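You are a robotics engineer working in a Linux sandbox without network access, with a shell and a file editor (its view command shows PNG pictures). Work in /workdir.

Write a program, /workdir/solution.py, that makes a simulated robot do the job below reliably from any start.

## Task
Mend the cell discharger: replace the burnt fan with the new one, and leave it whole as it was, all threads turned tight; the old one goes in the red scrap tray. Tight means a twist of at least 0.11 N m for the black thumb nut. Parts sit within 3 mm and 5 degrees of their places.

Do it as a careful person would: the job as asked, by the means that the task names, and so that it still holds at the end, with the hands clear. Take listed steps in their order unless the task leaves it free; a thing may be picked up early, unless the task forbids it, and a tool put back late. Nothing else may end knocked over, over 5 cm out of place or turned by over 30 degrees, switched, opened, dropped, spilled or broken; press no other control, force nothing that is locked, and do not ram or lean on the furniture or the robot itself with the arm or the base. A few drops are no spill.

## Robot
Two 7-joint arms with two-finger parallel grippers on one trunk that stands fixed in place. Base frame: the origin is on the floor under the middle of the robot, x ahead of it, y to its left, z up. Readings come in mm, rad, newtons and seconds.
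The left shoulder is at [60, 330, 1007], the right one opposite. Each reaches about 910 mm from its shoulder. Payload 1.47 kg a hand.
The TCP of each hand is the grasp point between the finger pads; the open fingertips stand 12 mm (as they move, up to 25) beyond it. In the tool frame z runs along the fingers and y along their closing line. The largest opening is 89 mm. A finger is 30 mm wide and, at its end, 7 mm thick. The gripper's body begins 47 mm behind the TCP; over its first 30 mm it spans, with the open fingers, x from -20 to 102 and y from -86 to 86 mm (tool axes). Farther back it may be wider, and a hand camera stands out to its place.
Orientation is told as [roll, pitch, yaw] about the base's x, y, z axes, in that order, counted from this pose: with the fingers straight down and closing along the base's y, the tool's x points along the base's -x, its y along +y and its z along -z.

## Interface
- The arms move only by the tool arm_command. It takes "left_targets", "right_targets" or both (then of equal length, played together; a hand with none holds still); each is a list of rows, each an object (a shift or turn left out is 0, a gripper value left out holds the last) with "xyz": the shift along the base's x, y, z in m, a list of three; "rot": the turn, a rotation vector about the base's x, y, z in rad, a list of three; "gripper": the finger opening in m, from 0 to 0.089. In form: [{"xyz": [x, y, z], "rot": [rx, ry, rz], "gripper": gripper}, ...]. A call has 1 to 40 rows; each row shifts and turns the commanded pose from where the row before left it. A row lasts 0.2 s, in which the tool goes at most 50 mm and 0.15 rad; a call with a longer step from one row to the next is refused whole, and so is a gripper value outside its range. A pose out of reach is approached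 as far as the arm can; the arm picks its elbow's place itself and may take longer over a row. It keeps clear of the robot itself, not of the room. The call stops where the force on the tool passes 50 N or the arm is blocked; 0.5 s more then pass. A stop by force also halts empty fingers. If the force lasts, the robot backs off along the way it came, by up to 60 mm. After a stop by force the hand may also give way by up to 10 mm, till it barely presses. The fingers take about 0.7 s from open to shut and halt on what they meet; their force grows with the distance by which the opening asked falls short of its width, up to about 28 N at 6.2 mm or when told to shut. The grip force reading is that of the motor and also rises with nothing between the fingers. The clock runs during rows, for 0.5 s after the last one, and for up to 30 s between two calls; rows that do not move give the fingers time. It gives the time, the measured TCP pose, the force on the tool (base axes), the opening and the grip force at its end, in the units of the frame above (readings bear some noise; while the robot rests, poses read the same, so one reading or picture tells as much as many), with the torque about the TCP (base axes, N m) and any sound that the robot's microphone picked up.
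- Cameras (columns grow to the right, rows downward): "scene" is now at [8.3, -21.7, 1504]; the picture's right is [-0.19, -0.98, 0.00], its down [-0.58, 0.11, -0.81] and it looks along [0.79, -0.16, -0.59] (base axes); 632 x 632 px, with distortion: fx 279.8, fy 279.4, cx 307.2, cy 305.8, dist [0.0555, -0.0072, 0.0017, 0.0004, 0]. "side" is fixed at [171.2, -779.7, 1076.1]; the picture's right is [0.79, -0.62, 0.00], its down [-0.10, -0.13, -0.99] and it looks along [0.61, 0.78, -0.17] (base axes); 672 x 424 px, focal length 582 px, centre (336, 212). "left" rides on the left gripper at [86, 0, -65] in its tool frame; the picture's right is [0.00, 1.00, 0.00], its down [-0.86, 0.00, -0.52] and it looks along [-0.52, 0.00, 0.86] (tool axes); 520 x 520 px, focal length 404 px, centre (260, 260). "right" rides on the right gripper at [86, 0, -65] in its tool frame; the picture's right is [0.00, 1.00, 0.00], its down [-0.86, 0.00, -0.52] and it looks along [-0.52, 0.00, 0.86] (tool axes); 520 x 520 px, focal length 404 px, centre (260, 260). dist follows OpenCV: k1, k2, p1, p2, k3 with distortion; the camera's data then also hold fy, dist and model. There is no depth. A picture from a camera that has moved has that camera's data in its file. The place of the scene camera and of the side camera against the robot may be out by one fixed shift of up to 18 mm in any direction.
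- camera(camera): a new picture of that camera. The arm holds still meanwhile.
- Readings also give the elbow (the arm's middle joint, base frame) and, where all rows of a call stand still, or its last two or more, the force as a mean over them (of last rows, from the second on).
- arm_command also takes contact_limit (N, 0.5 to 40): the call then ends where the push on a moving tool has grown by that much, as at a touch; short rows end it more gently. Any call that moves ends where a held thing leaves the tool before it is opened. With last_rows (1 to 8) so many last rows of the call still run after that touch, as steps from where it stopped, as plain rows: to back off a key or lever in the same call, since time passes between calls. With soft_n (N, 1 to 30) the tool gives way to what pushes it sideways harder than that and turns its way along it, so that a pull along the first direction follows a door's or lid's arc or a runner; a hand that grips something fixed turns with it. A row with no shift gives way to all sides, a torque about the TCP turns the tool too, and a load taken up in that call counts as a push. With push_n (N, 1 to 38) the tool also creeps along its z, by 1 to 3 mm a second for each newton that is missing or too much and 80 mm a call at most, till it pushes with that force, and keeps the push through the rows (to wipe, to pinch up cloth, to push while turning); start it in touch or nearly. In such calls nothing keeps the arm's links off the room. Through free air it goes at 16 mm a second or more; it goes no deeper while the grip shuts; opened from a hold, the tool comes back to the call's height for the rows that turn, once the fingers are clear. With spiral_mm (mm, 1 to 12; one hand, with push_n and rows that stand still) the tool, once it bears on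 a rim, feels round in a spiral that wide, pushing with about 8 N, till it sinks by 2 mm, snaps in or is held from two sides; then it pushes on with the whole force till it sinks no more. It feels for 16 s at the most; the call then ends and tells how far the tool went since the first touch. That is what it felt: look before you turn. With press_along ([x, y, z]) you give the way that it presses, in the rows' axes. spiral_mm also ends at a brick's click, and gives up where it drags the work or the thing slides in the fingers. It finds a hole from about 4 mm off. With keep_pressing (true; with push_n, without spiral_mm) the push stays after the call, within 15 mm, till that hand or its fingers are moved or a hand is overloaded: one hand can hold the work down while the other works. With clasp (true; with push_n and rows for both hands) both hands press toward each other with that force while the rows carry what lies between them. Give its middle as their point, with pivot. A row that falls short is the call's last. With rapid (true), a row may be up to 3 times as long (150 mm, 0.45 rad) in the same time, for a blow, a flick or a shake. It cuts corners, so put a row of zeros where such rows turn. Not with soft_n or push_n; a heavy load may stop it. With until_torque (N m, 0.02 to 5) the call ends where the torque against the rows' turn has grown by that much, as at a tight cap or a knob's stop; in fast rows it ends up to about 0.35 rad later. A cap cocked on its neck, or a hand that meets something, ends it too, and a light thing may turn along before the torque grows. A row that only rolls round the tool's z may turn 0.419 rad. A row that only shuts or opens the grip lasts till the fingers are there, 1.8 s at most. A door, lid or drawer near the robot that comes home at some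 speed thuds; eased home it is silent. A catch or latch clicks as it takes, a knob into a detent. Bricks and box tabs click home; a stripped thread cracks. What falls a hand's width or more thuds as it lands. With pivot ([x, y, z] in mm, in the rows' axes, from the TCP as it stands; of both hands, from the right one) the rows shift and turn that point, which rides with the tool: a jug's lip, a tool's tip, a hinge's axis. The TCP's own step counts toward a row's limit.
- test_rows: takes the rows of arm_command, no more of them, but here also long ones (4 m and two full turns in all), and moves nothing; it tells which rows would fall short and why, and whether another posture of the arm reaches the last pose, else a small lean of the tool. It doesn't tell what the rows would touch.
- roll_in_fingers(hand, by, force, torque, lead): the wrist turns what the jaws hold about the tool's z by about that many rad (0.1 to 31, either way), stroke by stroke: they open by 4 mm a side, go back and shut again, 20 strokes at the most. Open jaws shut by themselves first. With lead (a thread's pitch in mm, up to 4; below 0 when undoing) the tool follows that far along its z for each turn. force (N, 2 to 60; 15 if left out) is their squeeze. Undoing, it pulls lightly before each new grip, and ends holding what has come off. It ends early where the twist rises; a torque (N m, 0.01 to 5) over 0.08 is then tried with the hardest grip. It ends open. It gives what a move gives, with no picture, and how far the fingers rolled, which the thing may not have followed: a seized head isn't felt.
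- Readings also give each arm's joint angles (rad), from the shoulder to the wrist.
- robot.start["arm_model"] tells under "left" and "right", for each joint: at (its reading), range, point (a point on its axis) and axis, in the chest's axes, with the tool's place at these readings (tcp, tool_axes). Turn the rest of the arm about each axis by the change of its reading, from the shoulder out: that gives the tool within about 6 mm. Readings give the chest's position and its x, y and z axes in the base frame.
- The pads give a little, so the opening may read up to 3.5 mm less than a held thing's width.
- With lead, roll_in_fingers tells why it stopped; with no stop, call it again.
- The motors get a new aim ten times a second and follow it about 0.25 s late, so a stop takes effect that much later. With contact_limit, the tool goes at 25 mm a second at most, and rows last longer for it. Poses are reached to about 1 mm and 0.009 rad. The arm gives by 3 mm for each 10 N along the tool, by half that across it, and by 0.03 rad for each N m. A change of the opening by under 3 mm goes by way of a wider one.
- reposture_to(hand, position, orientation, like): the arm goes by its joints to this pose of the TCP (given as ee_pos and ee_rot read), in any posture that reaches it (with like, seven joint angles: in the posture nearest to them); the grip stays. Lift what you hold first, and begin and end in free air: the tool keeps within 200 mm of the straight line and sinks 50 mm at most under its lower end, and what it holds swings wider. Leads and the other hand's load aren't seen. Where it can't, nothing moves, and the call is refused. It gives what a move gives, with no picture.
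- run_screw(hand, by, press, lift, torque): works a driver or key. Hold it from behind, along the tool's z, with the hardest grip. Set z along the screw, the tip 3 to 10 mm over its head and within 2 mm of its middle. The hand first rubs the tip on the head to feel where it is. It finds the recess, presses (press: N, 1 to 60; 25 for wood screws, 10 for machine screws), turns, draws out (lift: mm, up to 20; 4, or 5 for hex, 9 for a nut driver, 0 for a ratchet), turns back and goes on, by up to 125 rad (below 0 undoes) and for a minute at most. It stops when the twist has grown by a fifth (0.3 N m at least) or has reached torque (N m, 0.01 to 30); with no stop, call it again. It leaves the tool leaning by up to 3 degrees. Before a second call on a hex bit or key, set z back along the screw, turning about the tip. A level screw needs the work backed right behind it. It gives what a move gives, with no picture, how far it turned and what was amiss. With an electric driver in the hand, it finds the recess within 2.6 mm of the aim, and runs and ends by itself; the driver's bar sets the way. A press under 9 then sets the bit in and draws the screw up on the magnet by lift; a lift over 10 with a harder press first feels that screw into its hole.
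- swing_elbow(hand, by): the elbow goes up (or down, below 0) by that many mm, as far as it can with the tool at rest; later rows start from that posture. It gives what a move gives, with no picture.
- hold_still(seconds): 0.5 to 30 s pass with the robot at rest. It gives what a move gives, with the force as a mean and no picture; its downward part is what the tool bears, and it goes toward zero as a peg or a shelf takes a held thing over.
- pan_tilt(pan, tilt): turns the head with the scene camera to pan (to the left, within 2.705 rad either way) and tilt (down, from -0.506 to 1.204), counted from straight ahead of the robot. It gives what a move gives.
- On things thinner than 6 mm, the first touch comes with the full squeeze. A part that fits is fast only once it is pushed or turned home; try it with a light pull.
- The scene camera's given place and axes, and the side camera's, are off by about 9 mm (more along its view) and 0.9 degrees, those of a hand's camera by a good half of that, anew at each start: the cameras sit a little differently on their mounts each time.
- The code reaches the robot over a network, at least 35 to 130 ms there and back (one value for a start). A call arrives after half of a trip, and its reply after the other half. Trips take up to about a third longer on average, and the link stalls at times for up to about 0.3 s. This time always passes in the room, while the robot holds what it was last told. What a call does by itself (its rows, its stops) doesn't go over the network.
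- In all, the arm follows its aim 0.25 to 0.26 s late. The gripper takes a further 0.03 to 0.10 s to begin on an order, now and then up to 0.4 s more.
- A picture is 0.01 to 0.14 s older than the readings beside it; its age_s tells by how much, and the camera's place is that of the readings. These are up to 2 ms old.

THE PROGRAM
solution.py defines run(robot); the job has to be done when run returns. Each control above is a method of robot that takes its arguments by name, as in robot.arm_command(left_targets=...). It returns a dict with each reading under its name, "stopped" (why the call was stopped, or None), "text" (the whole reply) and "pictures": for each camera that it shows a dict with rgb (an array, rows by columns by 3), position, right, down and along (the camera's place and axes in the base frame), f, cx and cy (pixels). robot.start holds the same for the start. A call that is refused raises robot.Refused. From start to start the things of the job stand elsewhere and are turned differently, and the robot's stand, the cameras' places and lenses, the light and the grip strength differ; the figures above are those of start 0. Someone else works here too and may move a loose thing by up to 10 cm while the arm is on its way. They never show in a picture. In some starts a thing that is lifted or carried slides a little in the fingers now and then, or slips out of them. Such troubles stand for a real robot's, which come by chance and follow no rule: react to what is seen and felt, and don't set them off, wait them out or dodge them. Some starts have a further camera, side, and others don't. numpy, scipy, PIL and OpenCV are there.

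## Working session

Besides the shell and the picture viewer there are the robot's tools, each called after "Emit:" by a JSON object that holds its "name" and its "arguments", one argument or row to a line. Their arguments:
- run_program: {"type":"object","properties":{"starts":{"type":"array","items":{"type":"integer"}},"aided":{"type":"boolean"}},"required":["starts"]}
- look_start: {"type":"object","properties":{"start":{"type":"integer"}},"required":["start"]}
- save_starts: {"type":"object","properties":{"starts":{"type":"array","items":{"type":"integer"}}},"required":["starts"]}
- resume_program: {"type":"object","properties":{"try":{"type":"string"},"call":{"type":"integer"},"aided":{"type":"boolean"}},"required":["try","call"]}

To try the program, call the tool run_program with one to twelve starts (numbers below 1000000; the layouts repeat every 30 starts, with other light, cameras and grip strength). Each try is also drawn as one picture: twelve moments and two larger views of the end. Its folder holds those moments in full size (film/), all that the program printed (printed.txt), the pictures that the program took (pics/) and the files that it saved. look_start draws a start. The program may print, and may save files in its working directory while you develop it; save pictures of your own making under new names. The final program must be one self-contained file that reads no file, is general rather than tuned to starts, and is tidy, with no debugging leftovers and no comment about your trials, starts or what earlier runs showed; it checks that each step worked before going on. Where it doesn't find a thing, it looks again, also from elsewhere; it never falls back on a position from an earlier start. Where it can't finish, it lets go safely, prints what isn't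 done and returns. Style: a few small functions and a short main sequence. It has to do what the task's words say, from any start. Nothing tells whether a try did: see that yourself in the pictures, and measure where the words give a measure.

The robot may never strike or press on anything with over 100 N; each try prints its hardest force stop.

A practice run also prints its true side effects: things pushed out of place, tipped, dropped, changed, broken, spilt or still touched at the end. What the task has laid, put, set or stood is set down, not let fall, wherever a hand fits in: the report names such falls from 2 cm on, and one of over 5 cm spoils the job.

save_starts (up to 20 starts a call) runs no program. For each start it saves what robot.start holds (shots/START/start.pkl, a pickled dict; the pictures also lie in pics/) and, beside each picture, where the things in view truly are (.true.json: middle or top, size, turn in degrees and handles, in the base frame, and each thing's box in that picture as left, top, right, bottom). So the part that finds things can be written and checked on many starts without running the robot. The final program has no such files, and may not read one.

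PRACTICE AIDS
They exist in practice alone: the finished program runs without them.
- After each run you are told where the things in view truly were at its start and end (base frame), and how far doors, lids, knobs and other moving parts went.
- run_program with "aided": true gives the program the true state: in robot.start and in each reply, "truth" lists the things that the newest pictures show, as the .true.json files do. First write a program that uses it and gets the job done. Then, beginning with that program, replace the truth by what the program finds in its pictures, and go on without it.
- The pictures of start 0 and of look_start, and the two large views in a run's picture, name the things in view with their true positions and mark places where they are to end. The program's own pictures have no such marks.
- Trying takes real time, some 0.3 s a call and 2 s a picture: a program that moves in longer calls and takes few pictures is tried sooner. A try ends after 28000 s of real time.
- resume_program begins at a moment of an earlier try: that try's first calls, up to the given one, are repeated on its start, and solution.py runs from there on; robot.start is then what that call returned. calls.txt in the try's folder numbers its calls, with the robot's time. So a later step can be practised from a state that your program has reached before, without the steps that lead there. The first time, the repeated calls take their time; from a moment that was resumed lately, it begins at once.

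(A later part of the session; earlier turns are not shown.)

View /workdir/v/a.png

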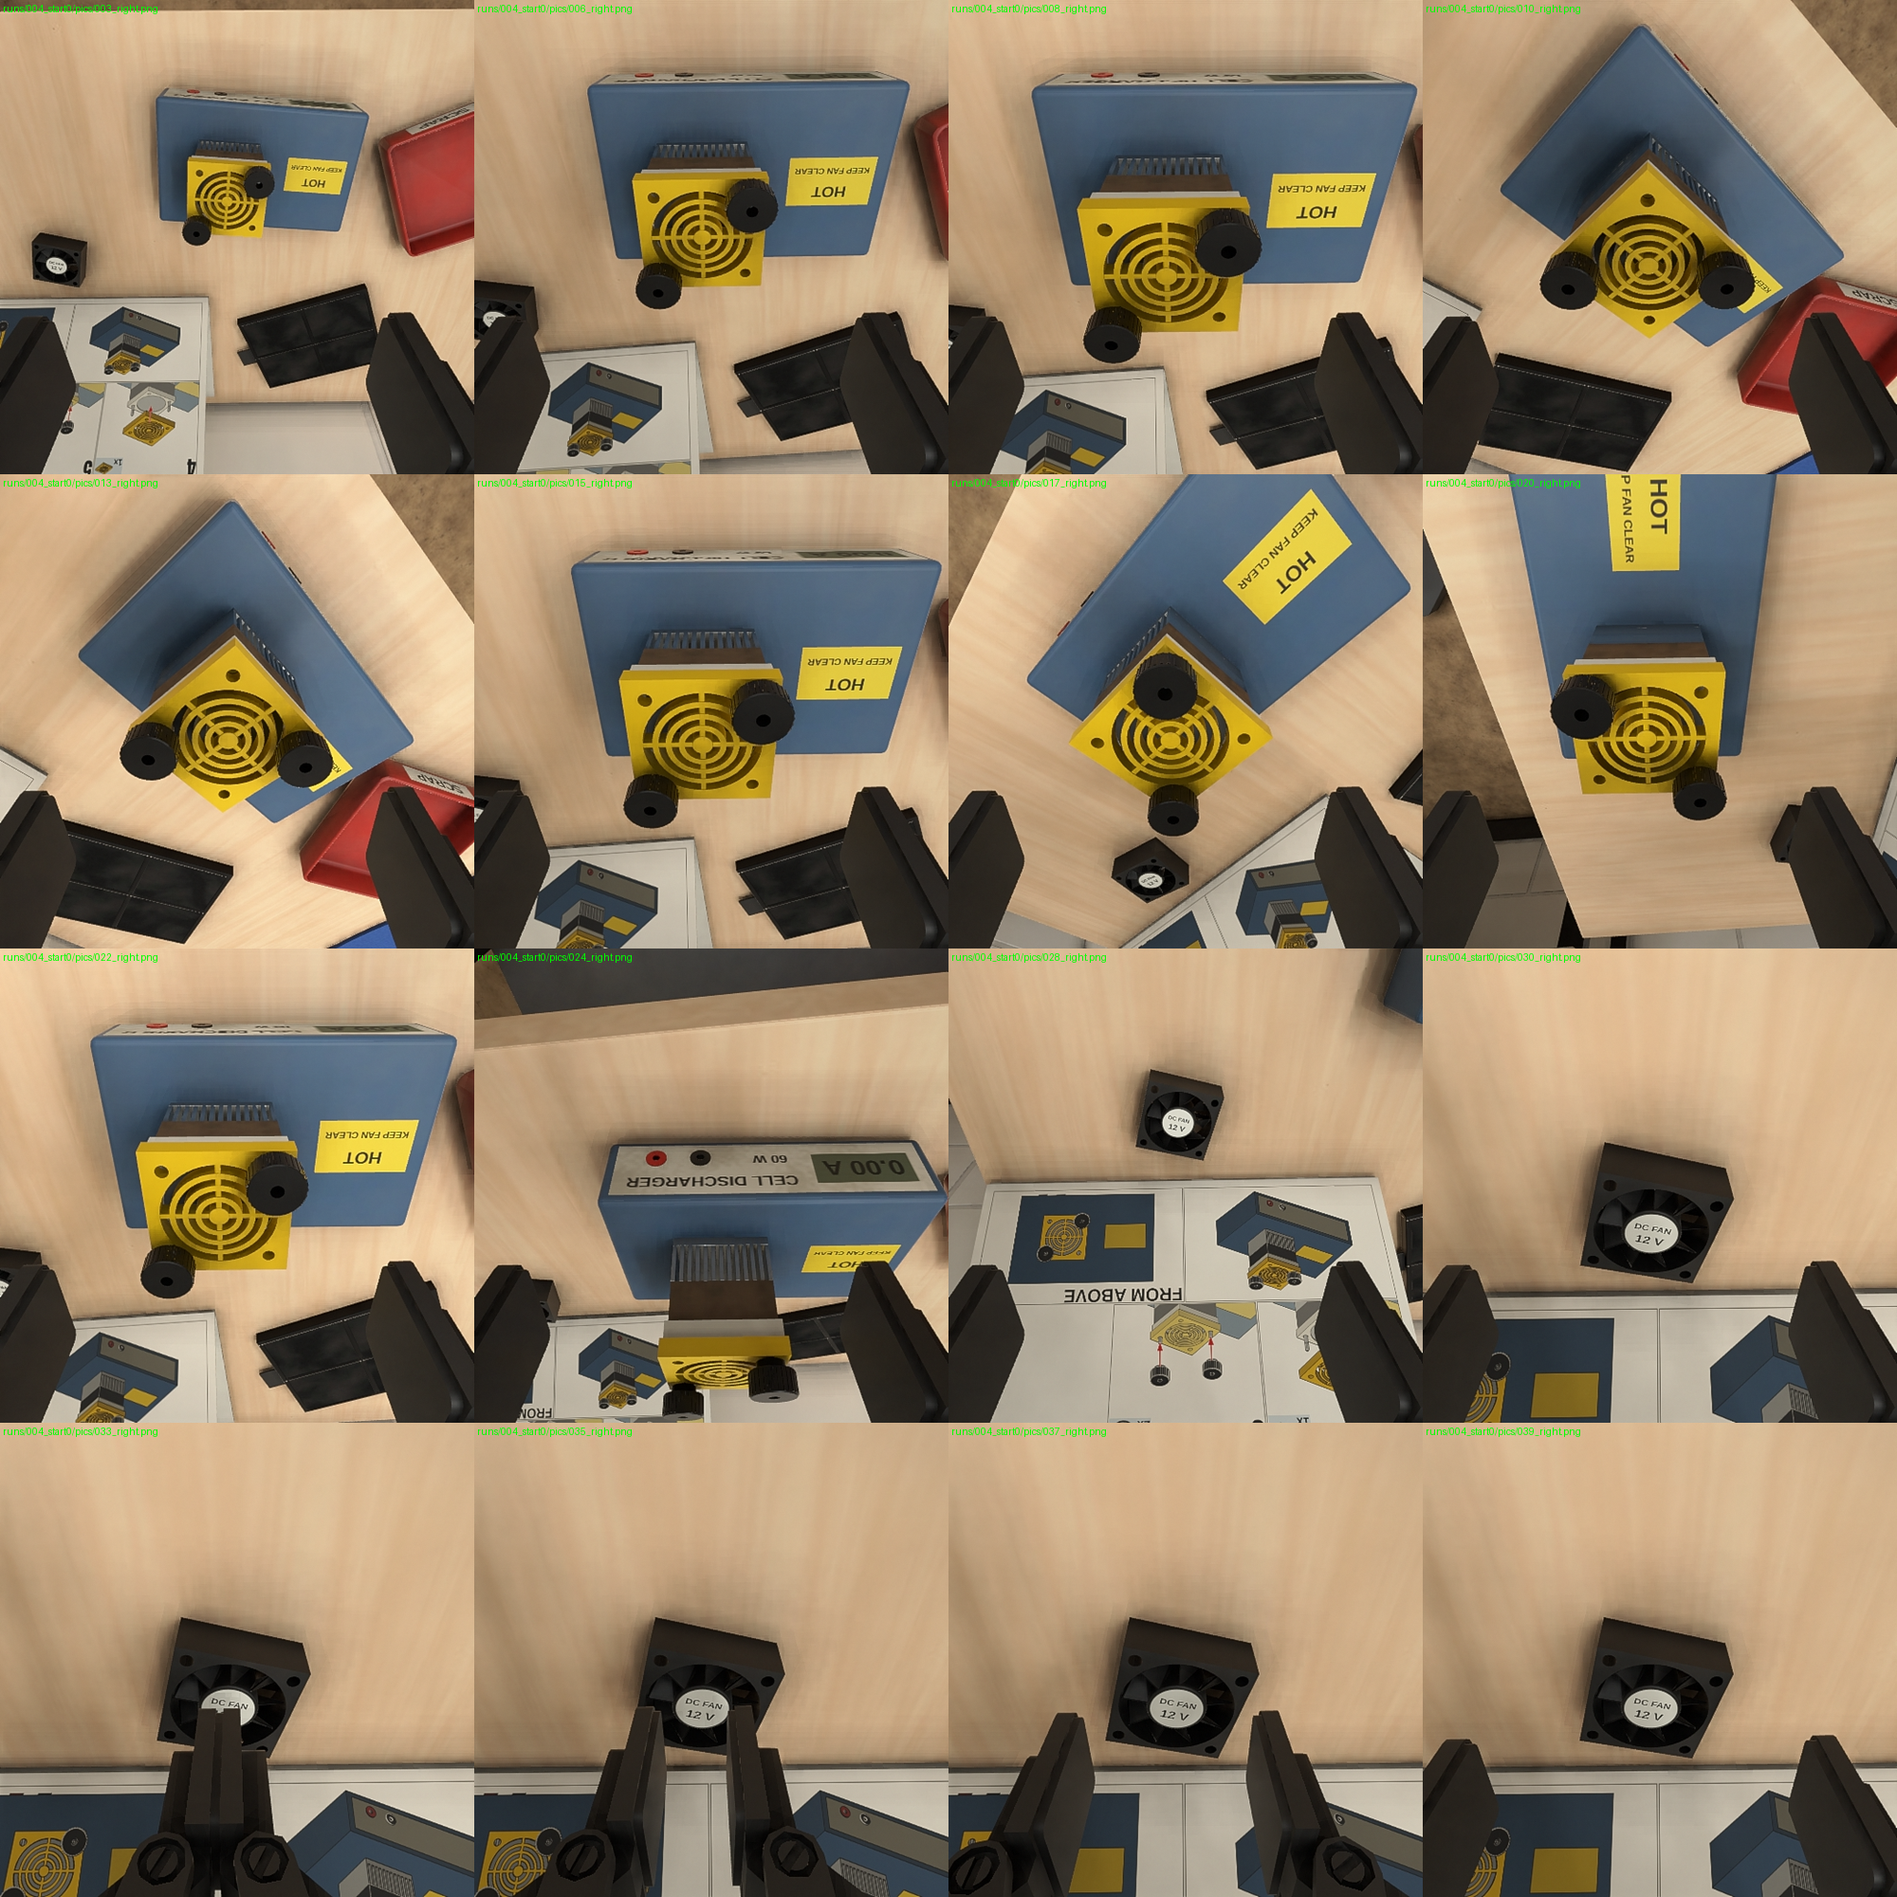

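```bash
cd /workdir; cat > tools/crop.py <<'E'
import sys,numpy as np
from PIL import Image
out=sys.argv[1]; sc=float(sys.argv[2]); gam=float(sys.argv[3]); ims=[]
for a in sys.argv[4:]:
    f,b=a.split(':'); b=[int(x) for x in b.split(',')]
    i=Image.open(f).convert('RGB').crop(b); i=i.resize((int(i.width*sc),int(i.height*sc)),Image.BICUBIC)
    ims.append(Image.fromarray((255*(np.array(i)/255.)**gam).astype('uint8')))
M=Image.new('RGB',(sum(i.width for i in ims),max(i.height for i in ims))); x=0
for i in ims: M.paste(i,(x,0)); x+=i.width
M.save(out)
E
python3 tools/crop.py v/a.png 3 0.6 runs/004_start0/pics/008_right.png:130,160,360,410 runs/004_start0/pics/030_right.png:160,200,350,380 runs/004_start0/pics/024_right.png:190,300,370,520; cat runs/004_start0/pics/008_right.json; python3 - <<'E'
import pickle
for s in range(30):
    d=pickle.load(open(f'/workdir/shots/{s}/start.pkl','rb'))
    p=d['pictures']['right']; print(s,p['f'],p['cx'],p['rgb'].shape,p['rgb'].mean().round(),d['pictures']['left']['rgb'].mean().round(),d['pictures']['scene']['rgb'].mean().round(),[round(a-b,1) for a,b in zip(p['position'],d['right_ee_pos'])],p['along'],d['chest position'],d['right_opening'])
E
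```

```text
{"position": [592.3, -73.4, 956.7], "right": [0.0834, 0.9965, -0.0007], "down": [0.8524, -0.0711, 0.5181], "along": [0.5163, -0.0438, -0.8553], "f": 403.7, "cx": 260.0, "cy": 260.0, "age_s": 0.04}0 403.7 260.0 (520, 520, 3) 107.0 123.0 137.0 [np.float64(-85.9), np.float64(0.2), np.float64(64.8)] [ 0.5168  0.0009 -0.8561] [-0.0, 0.0, 1006.9] 88.7
1 403.7 260.0 (520, 520, 3) 100.0 107.0 132.0 [np.float64(-86.2), np.float64(0.0), np.float64(64.8)] [ 5.186e-01  1.000e-04 -8.550e-01] [0.1, 0.2, 1007.0] 89.2
2 403.7 260.0 (520, 520, 3) 107.0 103.0 224.0 [np.float64(-86.2), np.float64(0.5), np.float64(65.0)] [ 5.168e-01  6.000e-04 -8.562e-01] [0.1, 0.0, 1007.1] 88.7
3 403.7 260.0 (520, 520, 3) 114.0 126.0 138.0 [np.float64(-87.1), np.float64(0.1), np.float64(64.3)] [ 5.174e-01 -2.000e-04 -8.558e-01] [0.0, -0.1, 1006.8] 88.8
4 403.7 260.0 (520, 520, 3) 120.0 83.0 128.0 [np.float64(-86.7), np.float64(0.2), np.float64(64.8)] [ 5.187e-01 -8.000e-04 -8.549e-01] [0.1, 0.1, 1007.1] 88.9
5 403.7 260.0 (520, 520, 3) 121.0 121.0 129.0 [np.float64(-86.0), np.float64(0.3), np.float64(65.0)] [ 5.176e-01  2.000e-04 -8.557e-01] [0.1, -0.1, 1007.0] 89.0
6 403.7 260.0 (520, 520, 3) 103.0 103.0 134.0 [np.float64(-86.6), np.float64(0.5), np.float64(64.5)] [ 0.5173 -0.0009 -0.8558] [-0.0, 0.1, 1006.9] 88.9
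7 403.7 260.0 (520, 520, 3) 114.0 114.0 130.0 [np.float64(-86.2), np.float64(0.4), np.float64(65.1)] [ 5.164e-01  7.000e-04 -8.563e-01] [-0.0, 0.2, 1007.0] 88.9
8 403.7 260.0 (520, 520, 3) 127.0 104.0 138.0 [np.float64(-86.6), np.float64(0.2), np.float64(64.9)] [ 5.176e-01 -8.000e-04 -8.557e-01] [0.1, 0.1, 1006.9] 88.9
9 403.7 260.0 (520, 520, 3) 115.0 117.0 134.0 [np.float64(-86.0), np.float64(-0.4), np.float64(64.7)] [ 5.164e-01 -2.000e-04 -8.563e-01] [0.1, 0.2, 1007.0] 88.9
10 403.7 260.0 (520, 520, 3) 89.0 106.0 133.0 [np.float64(-86.8), np.float64(0.1), np.float64(64.7)] [ 0.5175 -0.0014 -0.8557] [-0.2, -0.2, 1006.9] 88.9
11 403.7 260.0 (520, 520, 3) 103.0 113.0 125.0 [np.float64(-85.5), np.float64(0.2), np.float64(63.5)] [ 0.5159 -0.0011 -0.8567] [0.0, 0.1, 1007.0] 88.9
12 403.7 260.0 (520, 520, 3) 102.0 99.0 136.0 [np.float64(-86.7), np.float64(0.2), np.float64(64.5)] [ 5.182e-01  6.000e-04 -8.553e-01] [0.1, -0.0, 1007.0] 88.5
13 403.7 260.0 (520, 520, 3) 137.0 129.0 146.0 [np.float64(-86.6), np.float64(0.4), np.float64(64.9)] [ 0.5165 -0.0022 -0.8563] [-0.2, -0.0, 1006.9] 88.9
14 403.7 260.0 (520, 520, 3) 101.0 119.0 137.0 [np.float64(-85.9), np.float64(0.1), np.float64(64.8)] [ 5.167e-01  3.000e-04 -8.562e-01] [-0.0, 0.0, 1007.3] 89.0
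15 403.7 260.0 (520, 520, 3) 105.0 114.0 146.0 [np.float64(-85.8), np.float64(-0.1), np.float64(64.9)] [ 0.5172  0.0013 -0.8558] [-0.1, -0.1, 1007.1] 88.8
16 403.7 260.0 (520, 520, 3) 120.0 120.0 132.0 [np.float64(-85.8), np.float64(-0.1), np.float64(64.6)] [ 5.177e-01 -8.000e-04 -8.556e-01] [0.0, -0.0, 1007.0] 88.8
17 403.7 260.0 (520, 520, 3) 107.0 101.0 149.0 [np.float64(-86.5), np.float64(-0.2), np.float64(64.5)] [ 0.5186 -0.0023 -0.855 ] [0.1, -0.1, 1007.1] 88.8
18 403.7 260.0 (520, 520, 3) 103.0 120.0 133.0 [np.float64(-86.6), np.float64(0.1), np.float64(64.7)] [ 5.157e-01  6.000e-04 -8.568e-01] [-0.1, 0.0, 1007.1] 88.9
19 403.7 260.0 (520, 520, 3) 109.0 120.0 146.0 [np.float64(-86.7), np.float64(0.6), np.float64(64.9)] [ 5.168e-01 -7.000e-04 -8.561e-01] [0.0, -0.1, 1007.1] 88.9
20 403.7 260.0 (520, 520, 3) 110.0 113.0 118.0 [np.float64(-85.8), np.float64(-0.2), np.float64(64.7)] [ 0.5174 -0.0022 -0.8557] [-0.0, -0.1, 1006.9] 89.0
21 403.7 260.0 (520, 520, 3) 111.0 118.0 135.0 [np.float64(-86.7), np.float64(0.3), np.float64(64.6)] [ 0.5171  0.0011 -0.8559] [0.1, -0.0, 1007.0] 88.8
22 403.7 260.0 (520, 520, 3) 124.0 120.0 151.0 [np.float64(-86.3), np.float64(-0.3), np.float64(64.5)] [ 0.5172 -0.0012 -0.8559] [-0.0, -0.2, 1007.1] 88.8
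23 403.7 260.0 (520, 520, 3) 106.0 99.0 134.0 [np.float64(-86.3), np.float64(-0.7), np.float64(64.6)] [ 0.5165  0.0009 -0.8563] [0.1, -0.1, 1007.0] 88.9
24 403.7 260.0 (520, 520, 3) 125.0 104.0 151.0 [np.float64(-86.8), np.float64(0.4), np.float64(64.6)] [ 0.5164 -0.0009 -0.8563] [-0.0, 0.0, 1006.8] 88.8
25 403.7 260.0 (520, 520, 3) 140.0 122.0 144.0 [np.float64(-86.6), np.float64(0.1), np.float64(64.9)] [ 0.5185 -0.0013 -0.8551] [-0.1, 0.1, 1007.1] 88.9
26 403.7 260.0 (520, 520, 3) 116.0 121.0 146.0 [np.float64(-86.2), np.float64(-0.4), np.float64(64.9)] [ 5.175e-01  1.000e-04 -8.557e-01] [0.2, 0.1, 1007.0] 88.8
27 403.7 260.0 (520, 520, 3) 110.0 109.0 141.0 [np.float64(-86.9), np.float64(0.1), np.float64(64.7)] [ 5.183e-01  4.000e-04 -8.552e-01] [0.2, 0.0, 1007.0] 88.7
28 403.7 260.0 (520, 520, 3) 121.0 123.0 131.0 [np.float64(-85.8), np.float64(0.2), np.float64(64.7)] [ 5.17e-01 -7.00e-04 -8.56e-01] [-0.0, 0.0, 1007.0] 88.8
29 403.7 260.0 (520, 520, 3) 145.0 99.0 139.0 [np.float64(-86.2), np.float64(0.7), np.float64(64.8)] [ 5.157e-01 -7.000e-04 -8.568e-01] [0.0, -0.1, 1007.1] 88.8
```

View /workdir/v/a.png

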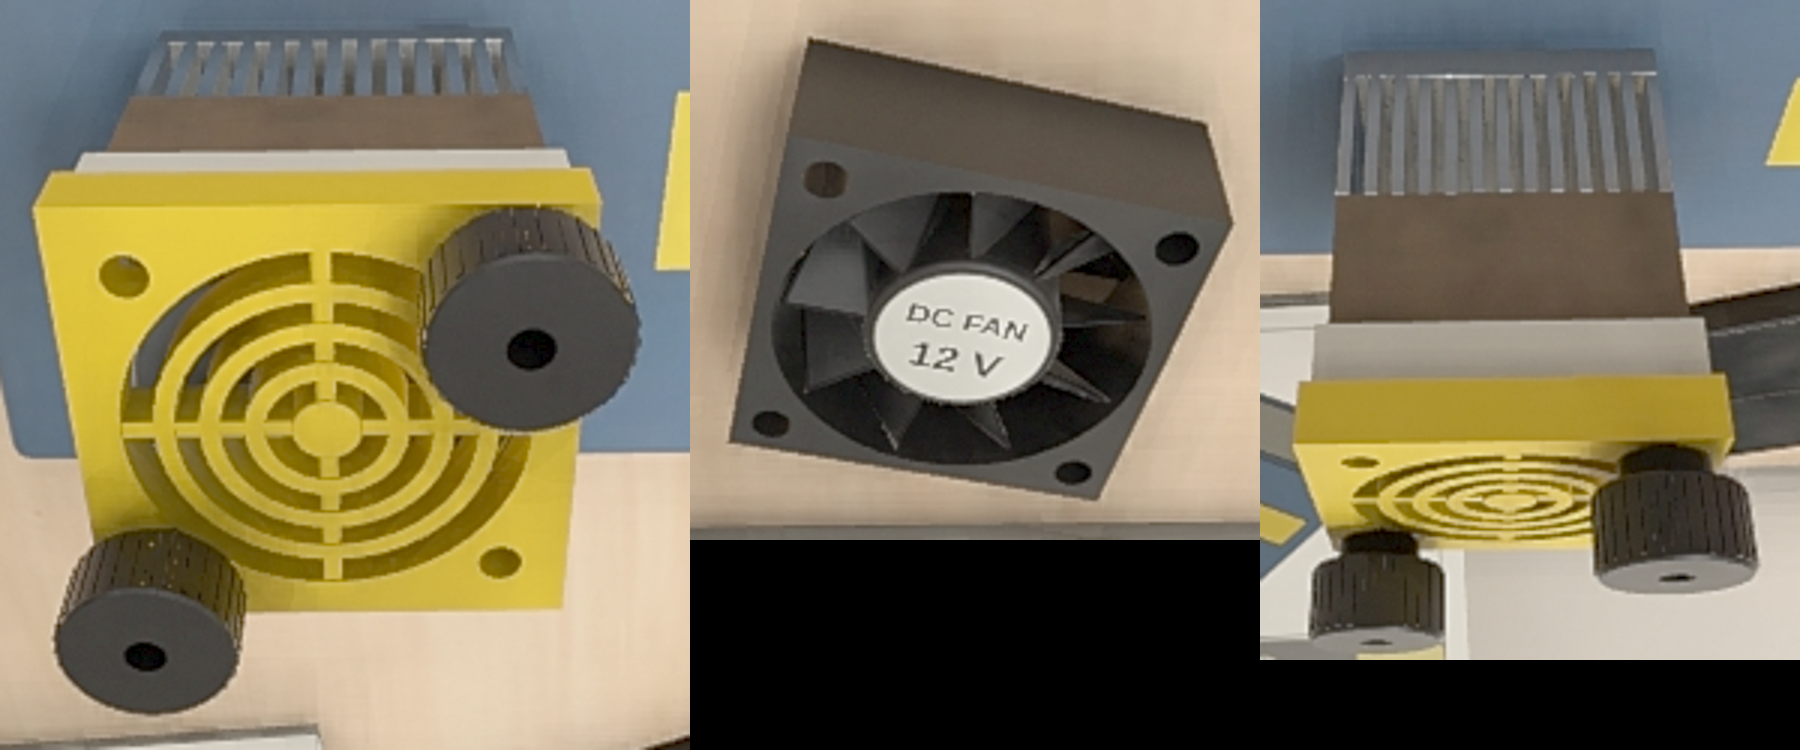

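```bash
cd /workdir; cat > tools/base.py <<'E'
import numpy as np, pickle
from scipy.spatial.transform import Rotation as Rot
R0=np.diag([-1.,1.,-1.])
def rotm(rpy): return Rot.from_euler('xyz',rpy).as_matrix()@R0
def ori(yaw,lean=0.,roll=0.): return Rot.from_euler('xyz',[roll,-lean,yaw]).as_matrix()@R0
class Hand:
    def __init__(s,robot,side):
        s.robot=robot; s.side=side; s.r=robot.start; s.sync()
    def sync(s): s.cp=s.pos; s.cR=s.R
    @property
    def pos(s): return np.array(s.r[s.side+'_ee_pos'],float)
    @property
    def R(s): return rotm(s.r[s.side+'_ee_rot'])
    def show(s,tag):
        r=s.r; k=s.side
        extra=[l for l in r['text'].split('\n') if not l.startswith(('left_','right_','chest','head','time_s','left joints','right joints'))]
        print(tag,'|',s.pos,r[k+'_ee_rot'],'F',r[k+'_ft_force'],'T',r[k+'_ft_torque'],'o',r[k+'_opening'],r[k+'_finger_force'],'j7',r[k+'_joint angles'][6],r['stopped'],'t',r['time_s'],extra)
    def rows(s,rows,**kw):
        s.r=s.robot.arm_command(**{s.side+'_targets':rows},**kw); return s.r
    def go(s,p,R=None,step=40,grip=None,rest=2,**kw):
        R=s.cR if R is None else R
        d=np.array(p,float)-s.cp
        w=Rot.from_matrix(R@s.cR.T).as_rotvec()
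        n=int(max(1,np.ceil(np.linalg.norm(d)/step),np.ceil(np.linalg.norm(w)/.14)))
        n=min(n,40-rest)
        row={'xyz':(d/n/1000).tolist(),'rot':(w/n).tolist()}
        if grip is not None: row['gripper']=grip/1000
        s.rows([row]*n+[{'xyz':[0,0,0]}]*rest,**kw)
        s.cp=np.array(p,float); s.cR=R
        s.show('go %s'%np.round(p,1))
        if s.r['stopped']: s.sync()
        return s.r
    def grip(s,w):
        s.rows([{'gripper':w/1000}]); s.show('grip %s'%w)
    def still(s,t=.5):
        s.r=s.robot.hold_still(seconds=t); s.show('still')
    def roll(s,**kw):
        s.r=s.robot.roll_in_fingers(hand=s.side,**kw); s.show('roll %s'%kw); s.sync()
    def look(s):
        s.c=s.robot.camera(camera=s.side); p=s.c['pictures'][s.side]
        print('   cam in tool',np.round(s.R.T@(np.array(p['position'])-s.pos),2),np.round(s.R.T@np.array(p['along']),4),np.round(s.R.T@np.array(p['right']),4),s.c['taken']); return s.c
def truth(r,name): return [t for t in r['truth'] if t['name']==name]
E
cat tools/base.py > solution.py; cat >> solution.py <<'E'
def run(robot):
    L=Hand(robot,'left'); H=Hand(robot,'right')
    L.go([330,380,1080])
    g=np.array(truth(robot.start,'fan guard')[0]['centre']); yaw=np.radians(truth(robot.start,'fan guard')[0]['yaw']+90)
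    nuts=[np.array(t['centre']) for t in truth(robot.start,'black thumb nut')]
    H.go([g[0]-30,g[1],1020],ori(0)); H.look()
    H.go([g[0],g[1],950],ori(yaw)); H.look()
    H.go([g[0],g[1],890],ori(yaw)); H.look(); H.still(1); H.look()
    H.go([g[0],g[1],890],ori(yaw+.6)); H.look()
    H.go([g[0]-20,g[1],900],ori(yaw,-.2)); H.look()
    H.go([g[0],g[1],900],ori(yaw,.25)); H.look()
    H.go([g[0],g[1],900],ori(yaw,0,.25)); H.look()
    H.go([g[0],g[1],900],ori(yaw,0,-.25)); H.look()
    H.go([g[0],g[1]+30,890],ori(yaw)); H.look()
    H.go([g[0],g[1]-30,890],ori(yaw)); H.look()
    H.go([g[0],g[1],890],ori(yaw-.8)); H.look()
    H.go([g[0],g[1],890],ori(yaw-1.57)); H.look()
    H.go([g[0],g[1],890],ori(yaw-2.2)); H.look()
    H.go([g[0],g[1],890],ori(yaw)); H.look()
    H.go([620,-280,890],ori(0))
    for w in (89,70,56,50,36,20,0):
        H.go([620,-280,775],grip=w,rest=4)
        H.go([620,-280,745],step=1.5,contact_limit=3,rest=0); H.still()
    H.go([620,-280,900],grip=36,rest=4)
    n=nuts[0]
    H.go([n[0],n[1],900],ori(yaw)); H.look()
    H.go([n[0],n[1],877]); H.look()
E
```

```text
(no output)
```

Emit:
{"name": "run_program", "arguments": {
  "starts": [0],
  "aided": true
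}}

```text
start 0: the program ran to its end; ended at 82 s after 58 calls; force stops 0; side effects: none; picture: runs/005_start0/film.png
truly, at the start (base frame, mm): cell discharger middle [678.0, -58.0, 798.0], turned -95.0 degrees; new fan middle [793.0, -269.0, 750.0], turned 75.0 degrees; dust filter middle [676.0, -83.0, 836.0], turned -95.0 degrees; fan guard middle [676.0, -83.0, 844.0], turned -95.0 degrees; black thumb nut middle [658.0, -61.0, 855.0], turned -95.0 degrees; black thumb nut middle [694.0, -104.0, 855.0], turned -95.0 degrees; burnt fan middle [676.0, -83.0, 822.0], turned -95.0 degrees; scrap top [703.0, 132.0, 744.0], turned -68.0 degrees; red scrap tray middle [703.0, 132.0, 754.0], turned -68.0 degrees
truly, at the end (base frame, mm): cell discharger middle [678.0, -58.0, 798.0], turned -95.0 degrees; new fan middle [793.0, -269.0, 750.0], turned 75.0 degrees; dust filter middle [676.0, -83.0, 836.0], turned -95.0 degrees; fan guard middle [676.0, -83.0, 844.0], turned -95.0 degrees; black thumb nut middle [658.0, -61.0, 855.0], turned -95.0 degrees; black thumb nut middle [694.0, -104.0, 855.0], turned -95.0 degrees; burnt fan middle [676.0, -83.0, 822.0], turned -95.0 degrees; scrap top [703.0, 132.0, 744.0], turned -68.0 degrees; red scrap tray middle [703.0, 132.0, 754.0], turned -68.0 degrees; new carbon filter middle [931.0, 14.0, 745.0], turned 20.0 degrees; discharger leaflet middle [949.0, -267.0, 873.0], turned -90.0 degrees
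the tool changed by as much as was asked; the commanded pose now lies on the row's line, as far along as the tool got t 64.8 ["stopped in row 9 (right hand): the force on the tool changed by as much as was asked; the commanded pose now lies on the row's line, as far along as the tool got"]
still | [ 620.9 -280.8  764.6] [0.0, 0.002, 0.0] F [0.2, 0.9, 0.6] T [0.02, 0.01, 0.0] o 35.5 0.1 j7 -2.789 None t 65.9 []
go [ 620 -280  775] | [ 620.1 -279.2  774.6] [0.0, 0.002, 0.002] F [-0.3, 0.2, 0.2] T [0.02, 0.0, 0.02] o 20.2 0.1 j7 -2.793 None t 67.5 []
go [ 620 -280  745] | [ 619.  -279.1  765.2] [0.0, 0.002, 0.002] F [0.3, -0.5, 0.4] T [-0.01, -0.01, -0.05] o 20.2 0.0 j7 -2.786 stopped in row 8 (right hand): the force on the tool changed by as much as was asked; the commanded pose now lies on the row's line, as far along as the tool got t 69.8 ["stopped in row 8 (right hand): the force on the tool changed by as much as was asked; the commanded pose now lies on the row's line, as far along as the tool got"]
still | [ 619.  -279.1  765.2] [0.0, 0.002, 0.002] F [-0.6, -0.2, -1.1] T [0.0, 0.0, -0.02] o 20.2 0.1 j7 -2.786 None t 71.0 []
go [ 620 -280  775] | [ 620.5 -280.1  775.4] [0.0, 0.002, 0.002] F [-0.4, 0.5, -0.2] T [0.0, 0.03, 0.03] o 0.0 21.3 j7 -2.794 None t 72.6 []
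go [ 620 -280  745] | [ 620.2 -280.4  764.5] [0.0, 0.002, 0.002] F [-0.2, 0.1, 0.1] T [0.02, -0.02, -0.01] o 0.0 21.9 j7 -2.787 stopped in row 9 (right hand): the force on the tool changed by as much as was asked; the commanded pose now lies on the row's line, as far along as the tool got t 75.0 ["stopped in row 9 (right hand): the force on the tool changed by as much as was asked; the commanded pose now lies on the row's line, as far along as the tool got"]
still | [ 620.1 -280.5  764.5] [0.0, 0.002, 0.002] F [-0.5, -0.6, -0.1] T [0.01, -0.03, -0.03] o 0.0 21.7 j7 -2.787 None t 76.1 []
go [ 620 -280  900] | [ 620.3 -281.3  900.5] [0.0, 0.002, 0.002] F [-0.2, 0.4, 0.4] T [-0.02, 0.0, -0.02] o 36.1 0.1 j7 -2.882 None t 78.3 []
go [658. -61. 900.] | [660.  -61.4 899. ] [0.002, -0.002, -0.089] F [0.0, 0.1, 0.6] T [0.01, 0.01, 0.0] o 36.1 0.1 j7 -2.438 None t 80.6 []
   cam in tool [ 85.78   0.9  -64.77] [-5.175e-01  8.000e-04  8.557e-01] [ 7.e-04  1.e+00 -6.e-04] 
go [658. -61. 877.] | [659.8 -60.1 875.4] [0.002, -0.002, -0.089] F [0.0, -0.1, -0.1] T [-0.02, -0.03, -0.01] o 36.1 0.1 j7 -2.428 None t 81.9 []
   cam in tool [ 86.03   0.37 -64.67] [-0.5171  0.0009  0.8559] [ 9.e-04  1.e+00 -5.e-04]
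```

```bash
cd /workdir; cat $(ls -d runs/* | tail -1)/printed.txt | cut -c1-330
```

```text
go [ 330  380 1080] | [ 331.9  377.9 1079.9] [0.0, 0.0, 0.0] F [0.4, 0.4, 0.1] T [0.0, 0.0, 0.07] o 88.9 0.0 j7 -2.899 None t 2.2 []
go [ 646.  -83. 1020.] | [ 646.1  -82.2 1020.7] [0.0, 0.0, 0.0] F [0.2, -0.2, 0.7] T [-0.04, -0.02, -0.01] o 88.7 0.2 j7 -2.892 None t 4.8 []
   cam in tool [ 86.1   0.5 -64.1] [-0.5168  0.0011  0.8561] [ 1.3e-03  1.0e+00 -5.0e-04] 
go [676. -83. 950.] | [674.8 -82.7 947.6] [-0.003, 0.002, -0.089] F [-0.8, -0.2, -0.9] T [0.02, -0.01, 0.0] o 88.7 0.0 j7 -2.827 None t 6.4 []
   cam in tool [ 86.02   0.37 -64.53] [-0.5164  0.0012  0.8564] [ 2.1e-03  1.0e+00 -1.0e-04] 
go [676. -83. 890.] | [676.7 -80.  891.8] [-0.003, 0.004, -0.087] F [-0.4, 0.5, 0.5] T [0.0, 0.0, 0.02] o 88.7 0.1 j7 -2.836 None t 8.0 []
   cam in tool [ 85.93   0.36 -64.76] [-5.181e-01  3.000e-04  8.553e-01] [-2.e-04  1.e+00 -5.e-04] 
still | [676.8 -80.1 892. ] [-0.003, 0.002, -0.089] F [-0.6, -0.5, 0.7] T [-0.02, -0.01, -0.03] o 88.7 0.1 j7 -2.836 None t 9.7 []
   cam in tool [ 85.8    0.19 -64.83] [-0.5165  0.0013  0.8564] [ 1.6e-03  1.0e+00 -6.0e-04] 
go [676. -83. 890.] | [676.5 -82.9 890.9] [0.002, 0.0, 0.517] F [-0.2, 0.5, -0.2] T [-0.04, 0.0, 0.01] o 88.7 0.1 j7 -3.065 None t 11.9 []
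   cam in tool [ 85.76   0.23 -64.7 ] [-0.5177  0.001   0.8555] [ 0.      1.     -0.0011] 
go [656. -83. 900.] | [655.5 -82.3 900.5] [0.004, 0.197, -0.082] F [-0.6, 0.8, -0.5] T [0.0, -0.03, 0.01] o 88.7 0.1 j7 -2.553 None t 14.1 []
   cam in tool [ 85.98   0.6  -65.13] [-5.164e-01 -1.000e-04  8.563e-01] [6.e-04 1.e+00 5.e-04] 
go [676. -83. 900.] | [676.  -83.2 900.1] [0.002, -0.247, -0.088] F [-0.6, -0.3, -0.5] T [-0.03, 0.03, -0.05] o 88.7 0.2 j7 -2.363 None t 16.0 []
   cam in tool [ 86.08   0.51 -64.4 ] [-5.176e-01  7.000e-04  8.556e-01] [ 7.0000e-04  1.0001e+00 -4.0000e-04] 
go [676. -83. 900.] | [676.1 -81.6 900.5] [0.25, -0.003, -0.089] F [1.0, 0.5, -0.3] T [0.01, -0.01, -0.02] o 88.7 0.2 j7 -2.609 None t 17.8 []
   cam in tool [ 86.09   0.67 -64.6 ] [-5.164e-01 -1.000e-04  8.563e-01] [6.0000e-04 1.0001e+00 5.0000e-04] 
go [676. -83. 900.] | [675.9 -82.8 899.8] [-0.246, 0.004, -0.085] F [-0.1, 0.2, -0.6] T [0.01, 0.01, -0.01] o 88.7 0.1 j7 -2.47 None t 19.7 []
   cam in tool [ 8.581e+01  8.000e-02 -6.493e+01] [-5.174e-01  5.000e-04  8.557e-01] [9.0000e-04 1.0001e+00 1.0000e-04] 
go [676. -53. 890.] | [676.  -53.9 889.8] [0.0, 0.002, -0.086] F [0.0, -0.1, -0.3] T [-0.02, -0.05, 0.01] o 88.7 0.0 j7 -2.464 None t 21.3 []
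   cam in tool [ 86.19   0.51 -64.93] [-5.163e-01  2.000e-04  8.564e-01] [1.e-03 1.e+00 3.e-04] 
go [ 676. -113.  890.] | [ 674.4 -114.4  888.5] [0.0, 0.002, -0.086] F [-0.4, 0.5, 0.5] T [0.04, -0.02, -0.01] o 88.7 0.1 j7 -2.534 None t 22.9 []
   cam in tool [ 85.78   0.34 -65.03] [-5.164e-01  3.000e-04  8.564e-01] [8.e-04 1.e+00 1.e-04] 
go [676. -83. 890.] | [675.2 -82.7 891.1] [0.0, 0.002, -0.888] F [-0.3, -0.4, 1.0] T [0.02, -0.02, 0.02] o 88.7 0.0 j7 -1.744 None t 25.2 []
   cam in tool [ 86.53   0.27 -64.53] [-5.171e-01  8.000e-04  8.560e-01] [ 1.500e-03  9.999e-01 -1.000e-04] 
go [676. -83. 890.] | [676.7 -83.2 890.6] [0.0, 0.004, -1.658] F [-0.1, -0.8, -0.7] T [0.0, 0.0, -0.02] o 88.7 0.1 j7 -1.023 None t 27.6 []
   cam in tool [ 86.71   0.27 -64.65] [-5.173e-01 -2.000e-04  8.557e-01] [0.002  1.     0.0014] 
go [676. -83. 890.] | [675.3 -82.6 890.4] [0.0, -0.003, -2.285] F [0.1, 0.0, 0.0] T [-0.02, -0.01, -0.01] o 88.7 0.1 j7 -0.431 None t 29.7 []
   cam in tool [ 86.77   0.32 -64.86] [-5.165e-01  6.000e-04  8.563e-01] [1.400e-03 9.999e-01 2.000e-04] 
go [676. -83. 890.] | [675.5 -83.3 891.2] [-0.002, -0.003, -0.085] F [0.1, -0.7, 0.2] T [0.02, -0.03, 0.06] o 88.7 0.1 j7 -2.492 None t 34.1 []
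   cam in tool [ 86.18   0.64 -64.66] [-0.5175  0.002   0.8557] [ 0.0011  1.     -0.0017] 
go [ 620 -280  890] | [ 620.5 -280.4  889.2] [0.002, 0.0, -0.004] F [0.7, 0.5, -0.1] T [-0.04, 0.02, 0.0] o 88.7 0.0 j7 -2.876 None t 36.5 []
go [ 620 -280  775] | [ 620.3 -279.1  778.1] [0.002, 0.0, -0.004] F [-0.4, -0.1, 0.7] T [-0.01, 0.02, -0.01] o 88.7 0.1 j7 -2.796 None t 38.5 []
go [ 620 -280  745] | [ 621.7 -280.3  752.3] [0.002, 0.0, -0.004] F [0.7, -0.5, 0.2] T [0.0, -0.01, 0.02] o 88.7 0.1 j7 -2.78 stopped in row 17 (right hand): the force on the tool changed by as much as was asked; the commanded pose now lies on the row's line, as far along as the tool got t 42.5 ["stopped in row 17 (right hand): 
still | [ 620.4 -280.1  752.3] [0.002, 0.0, -0.004] F [-0.3, 0.4, 0.5] T [0.0, -0.03, 0.01] o 88.7 0.1 j7 -2.78 None t 43.7 []
go [ 620 -280  775] | [ 618.1 -280.5  775.7] [0.0, 0.0, 0.0] F [-0.1, 0.1, -0.3] T [0.02, 0.03, -0.04] o 69.8 0.0 j7 -2.798 None t 45.3 []
go [ 620 -280  745] | [ 618.9 -279.5  758.7] [0.0, 0.0, 0.0] F [-0.4, -0.9, 0.7] T [-0.04, -0.01, 0.0] o 69.8 0.1 j7 -2.782 stopped in row 13 (right hand): the force on the tool changed by as much as was asked; the commanded pose now lies on the row's line, as far along as the tool got t 48.6 ["stopped in row 13 (right hand): th
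still | [ 618.9 -279.5  758.7] [0.0, 0.0, 0.0] F [-0.7, 0.5, -0.9] T [-0.01, 0.03, 0.03] o 69.8 0.1 j7 -2.782 None t 49.7 []
go [ 620 -280  775] | [ 620.  -279.6  774.9] [0.0, 0.002, 0.0] F [1.8, 0.5, 0.2] T [-0.01, 0.03, 0.01] o 55.9 0.0 j7 -2.796 None t 51.3 []
go [ 620 -280  745] | [ 619.6 -280.3  762. ] [0.0, 0.002, 0.0] F [-0.7, -0.2, 0.4] T [0.0, -0.01, 0.04] o 55.9 0.2 j7 -2.787 stopped in row 11 (right hand): the force on the tool changed by as much as was asked; the commanded pose now lies on the row's line, as far along as the tool got t 54.2 ["stopped in row 11 (right hand): t
still | [ 619.7 -280.2  762. ] [0.0, 0.002, 0.0] F [1.4, 0.0, 0.4] T [0.0, 0.02, 0.02] o 55.9 0.1 j7 -2.787 None t 55.3 []
go [ 620 -280  775] | [ 618.7 -278.4  775.2] [0.0, 0.002, 0.0] F [-0.5, -0.5, 0.1] T [0.0, 0.02, 0.0] o 49.4 0.0 j7 -2.793 None t 56.9 []
go [ 620 -280  745] | [ 619.9 -279.3  763. ] [0.0, 0.002, 0.0] F [0.6, 0.3, 0.9] T [0.01, 0.05, -0.02] o 49.4 0.2 j7 -2.786 stopped in row 10 (right hand): the force on the tool changed by as much as was asked; the commanded pose now lies on the row's line, as far along as the tool got t 59.6 ["stopped in row 10 (right hand): th
still | [ 620.  -279.3  763. ] [0.0, 0.002, 0.0] F [-1.3, 0.2, 0.0] T [0.01, 0.01, 0.03] o 49.4 0.0 j7 -2.786 None t 60.7 []
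go [ 620 -280  775] | [ 620.4 -279.4  775.3] [0.0, 0.002, 0.0] F [-0.1, -1.3, 0.1] T [0.0, -0.01, 0.0] o 35.5 0.1 j7 -2.794 None t 62.4 []
go [ 620 -280  745] | [ 620.9 -280.8  764.6] [0.0, 0.002, 0.0] F [-1.1, 0.0, 0.3] T [-0.01, -0.01, 0.02] o 35.5 0.0 j7 -2.789 stopped in row 9 (right hand): the force on the tool changed by as much as was asked; the commanded pose now lies on the row's line, as far along as the tool got t 64.8 ["stopped in row 9 (right hand): th
still | [ 620.9 -280.8  764.6] [0.0, 0.002, 0.0] F [0.2, 0.9, 0.6] T [0.02, 0.01, 0.0] o 35.5 0.1 j7 -2.789 None t 65.9 []
go [ 620 -280  775] | [ 620.1 -279.2  774.6] [0.0, 0.002, 0.002] F [-0.3, 0.2, 0.2] T [0.02, 0.0, 0.02] o 20.2 0.1 j7 -2.793 None t 67.5 []
go [ 620 -280  745] | [ 619.  -279.1  765.2] [0.0, 0.002, 0.002] F [0.3, -0.5, 0.4] T [-0.01, -0.01, -0.05] o 20.2 0.0 j7 -2.786 stopped in row 8 (right hand): the force on the tool changed by as much as was asked; the commanded pose now lies on the row's line, as far along as the tool got t 69.8 ["stopped in row 8 (right hand):
still | [ 619.  -279.1  765.2] [0.0, 0.002, 0.002] F [-0.6, -0.2, -1.1] T [0.0, 0.0, -0.02] o 20.2 0.1 j7 -2.786 None t 71.0 []
go [ 620 -280  775] | [ 620.5 -280.1  775.4] [0.0, 0.002, 0.002] F [-0.4, 0.5, -0.2] T [0.0, 0.03, 0.03] o 0.0 21.3 j7 -2.794 None t 72.6 []
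go [ 620 -280  745] | [ 620.2 -280.4  764.5] [0.0, 0.002, 0.002] F [-0.2, 0.1, 0.1] T [0.02, -0.02, -0.01] o 0.0 21.9 j7 -2.787 stopped in row 9 (right hand): the force on the tool changed by as much as was asked; the commanded pose now lies on the row's line, as far along as the tool got t 75.0 ["stopped in row 9 (right hand): 
still | [ 620.1 -280.5  764.5] [0.0, 0.002, 0.002] F [-0.5, -0.6, -0.1] T [0.01, -0.03, -0.03] o 0.0 21.7 j7 -2.787 None t 76.1 []
go [ 620 -280  900] | [ 620.3 -281.3  900.5] [0.0, 0.002, 0.002] F [-0.2, 0.4, 0.4] T [-0.02, 0.0, -0.02] o 36.1 0.1 j7 -2.882 None t 78.3 []
go [658. -61. 900.] | [660.  -61.4 899. ] [0.002, -0.002, -0.089] F [0.0, 0.1, 0.6] T [0.01, 0.01, 0.0] o 36.1 0.1 j7 -2.438 None t 80.6 []
   cam in tool [ 85.78   0.9  -64.77] [-5.175e-01  8.000e-04  8.557e-01] [ 7.e-04  1.e+00 -6.e-04] 
go [658. -61. 877.] | [659.8 -60.1 875.4] [0.002, -0.002, -0.089] F [0.0, -0.1, -0.1] T [-0.02, -0.03, -0.01] o 36.1 0.1 j7 -2.428 None t 81.9 []
   cam in tool [ 86.03   0.37 -64.67] [-0.5171  0.0009  0.8559] [ 9.e-04  1.e+00 -5.e-04] 
```

```bash
cd /workdir; cat > tools/vis0.py <<'E'
import numpy as np, json, cv2, glob
from scipy.spatial.transform import Rotation as Rot
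from scipy.optimize import least_squares
from scipy.ndimage import map_coordinates
def pose(p,R=None):
    T=np.eye(4); T[:3,3]=p
    if R is not None: T[:3,:3]=R
    return T
def twist(x): return pose(x[:3],Rot.from_rotvec(x[3:6]).as_matrix())
def load(f):
    j=json.load(open(f[:-4]+'.json')); R=np.array([j['right'],j['down'],j['along']]).T
    R=Rot.from_matrix(R).as_matrix()
    return dict(rgb=cv2.imread(f)[...,::-1].astype(np.float32),T=pose(j['position'],R),f=j['f'],c=np.array([j['cx'],j['cy']]))
def proj(v,M,P,off=0.5,fs=1):
    Q=P@M[:3,:3].T+M[:3,3]; return Q[:,:2]/Q[:,2:]*v['f']*fs+v['c']-off
def rect(v,M,half,res,z=0):
    a=np.arange(-half,half+1e-6,res); X,Y=np.meshgrid(a,-a)
    uv=proj(v,M,np.c_[X.ravel(),Y.ravel(),np.full(X.size,z)]).reshape(*X.shape,2).astype(np.float32)
    return cv2.remap(v['rgb'],uv[...,0],uv[...,1],cv2.INTER_CUBIC)
def circle(r,n,c=(0,0),z=0,sign=1,a0=0,a1=2*np.pi):
    a=a0+(np.arange(n)+.5)/n*(a1-a0); d=np.c_[np.cos(a),np.sin(a),0*a]
    return np.c_[d*r+[c[0],c[1],z],d*sign]
def square(h,n,z=0):
    o=[]
    for k in range(4):
        d=np.array([np.cos(k*np.pi/2),np.sin(k*np.pi/2),0]); t=np.array([-d[1],d[0],0])
        for s in np.linspace(-h+2,h-2,n): o.append(np.r_[d*h+t*s+[0,0,z],d])
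    return np.array(o)
def search(v,img,M,E,rad):
    P,N=E[:,:3],E[:,3:6]; T=np.cross([0,0,1.],N)
    u=proj(v,M,P); t=proj(v,M,P+.1*T)-u; t/=np.linalg.norm(t,axis=1,keepdims=True); n=np.c_[t[:,1],-t[:,0]]
    n*=np.sign(((proj(v,M,P+.1*N)-u)*n).sum(1))[:,None]
    s=np.arange(-rad-1,rad+1.01,.25)
    prof=sum(map_coordinates(img,(u[:,None]+s[None,:,None]*n[:,None]+k*t[:,None])[...,::-1].transpose(2,0,1),order=1) for k in(-1,0,1))/3
    g=prof[:,:-6]-prof[:,6:]; s=s[3:-3]
    k=np.clip((g*np.exp(-.5*(s/rad)**2)).argmax(1),2,len(s)-3); i=np.arange(len(k))
    w=np.stack([g[i,k+d] for d in(-2,0,2)]); den=w[0]-2*w[1]+w[2]
    d=s[k]+.5*np.clip(.5*(w[0]-w[2])/np.minimum(den,-1e-6),-1,1)
    return u+d[:,None]*n,n,w[1]
E
cat > tools/c1.py <<'E'
import sys; sys.path.insert(0,'tools')
from vis0 import *
fs=sorted(glob.glob('runs/005_start0/pics/*_right.png'))[1:16]
V=[load(f) for f in fs]
G=pose([676,-83,848],Rot.from_euler('z',-5,degrees=True).as_matrix())
ims=[np.clip(rect(v,np.linalg.inv(v['T'])@G,45,.25),0,255) for v in V]
cv2.imwrite('v/a.png',np.vstack([np.hstack(ims[k*5:k*5+5]) for k in range(3)])[...,::-1])
E
python3 tools/c1.py
```

```text
[ WARN:0@2.076] global loadsave.cpp:1063 imwrite_ Unsupported depth image for selected encoder is fallbacked to CV_8U.
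```

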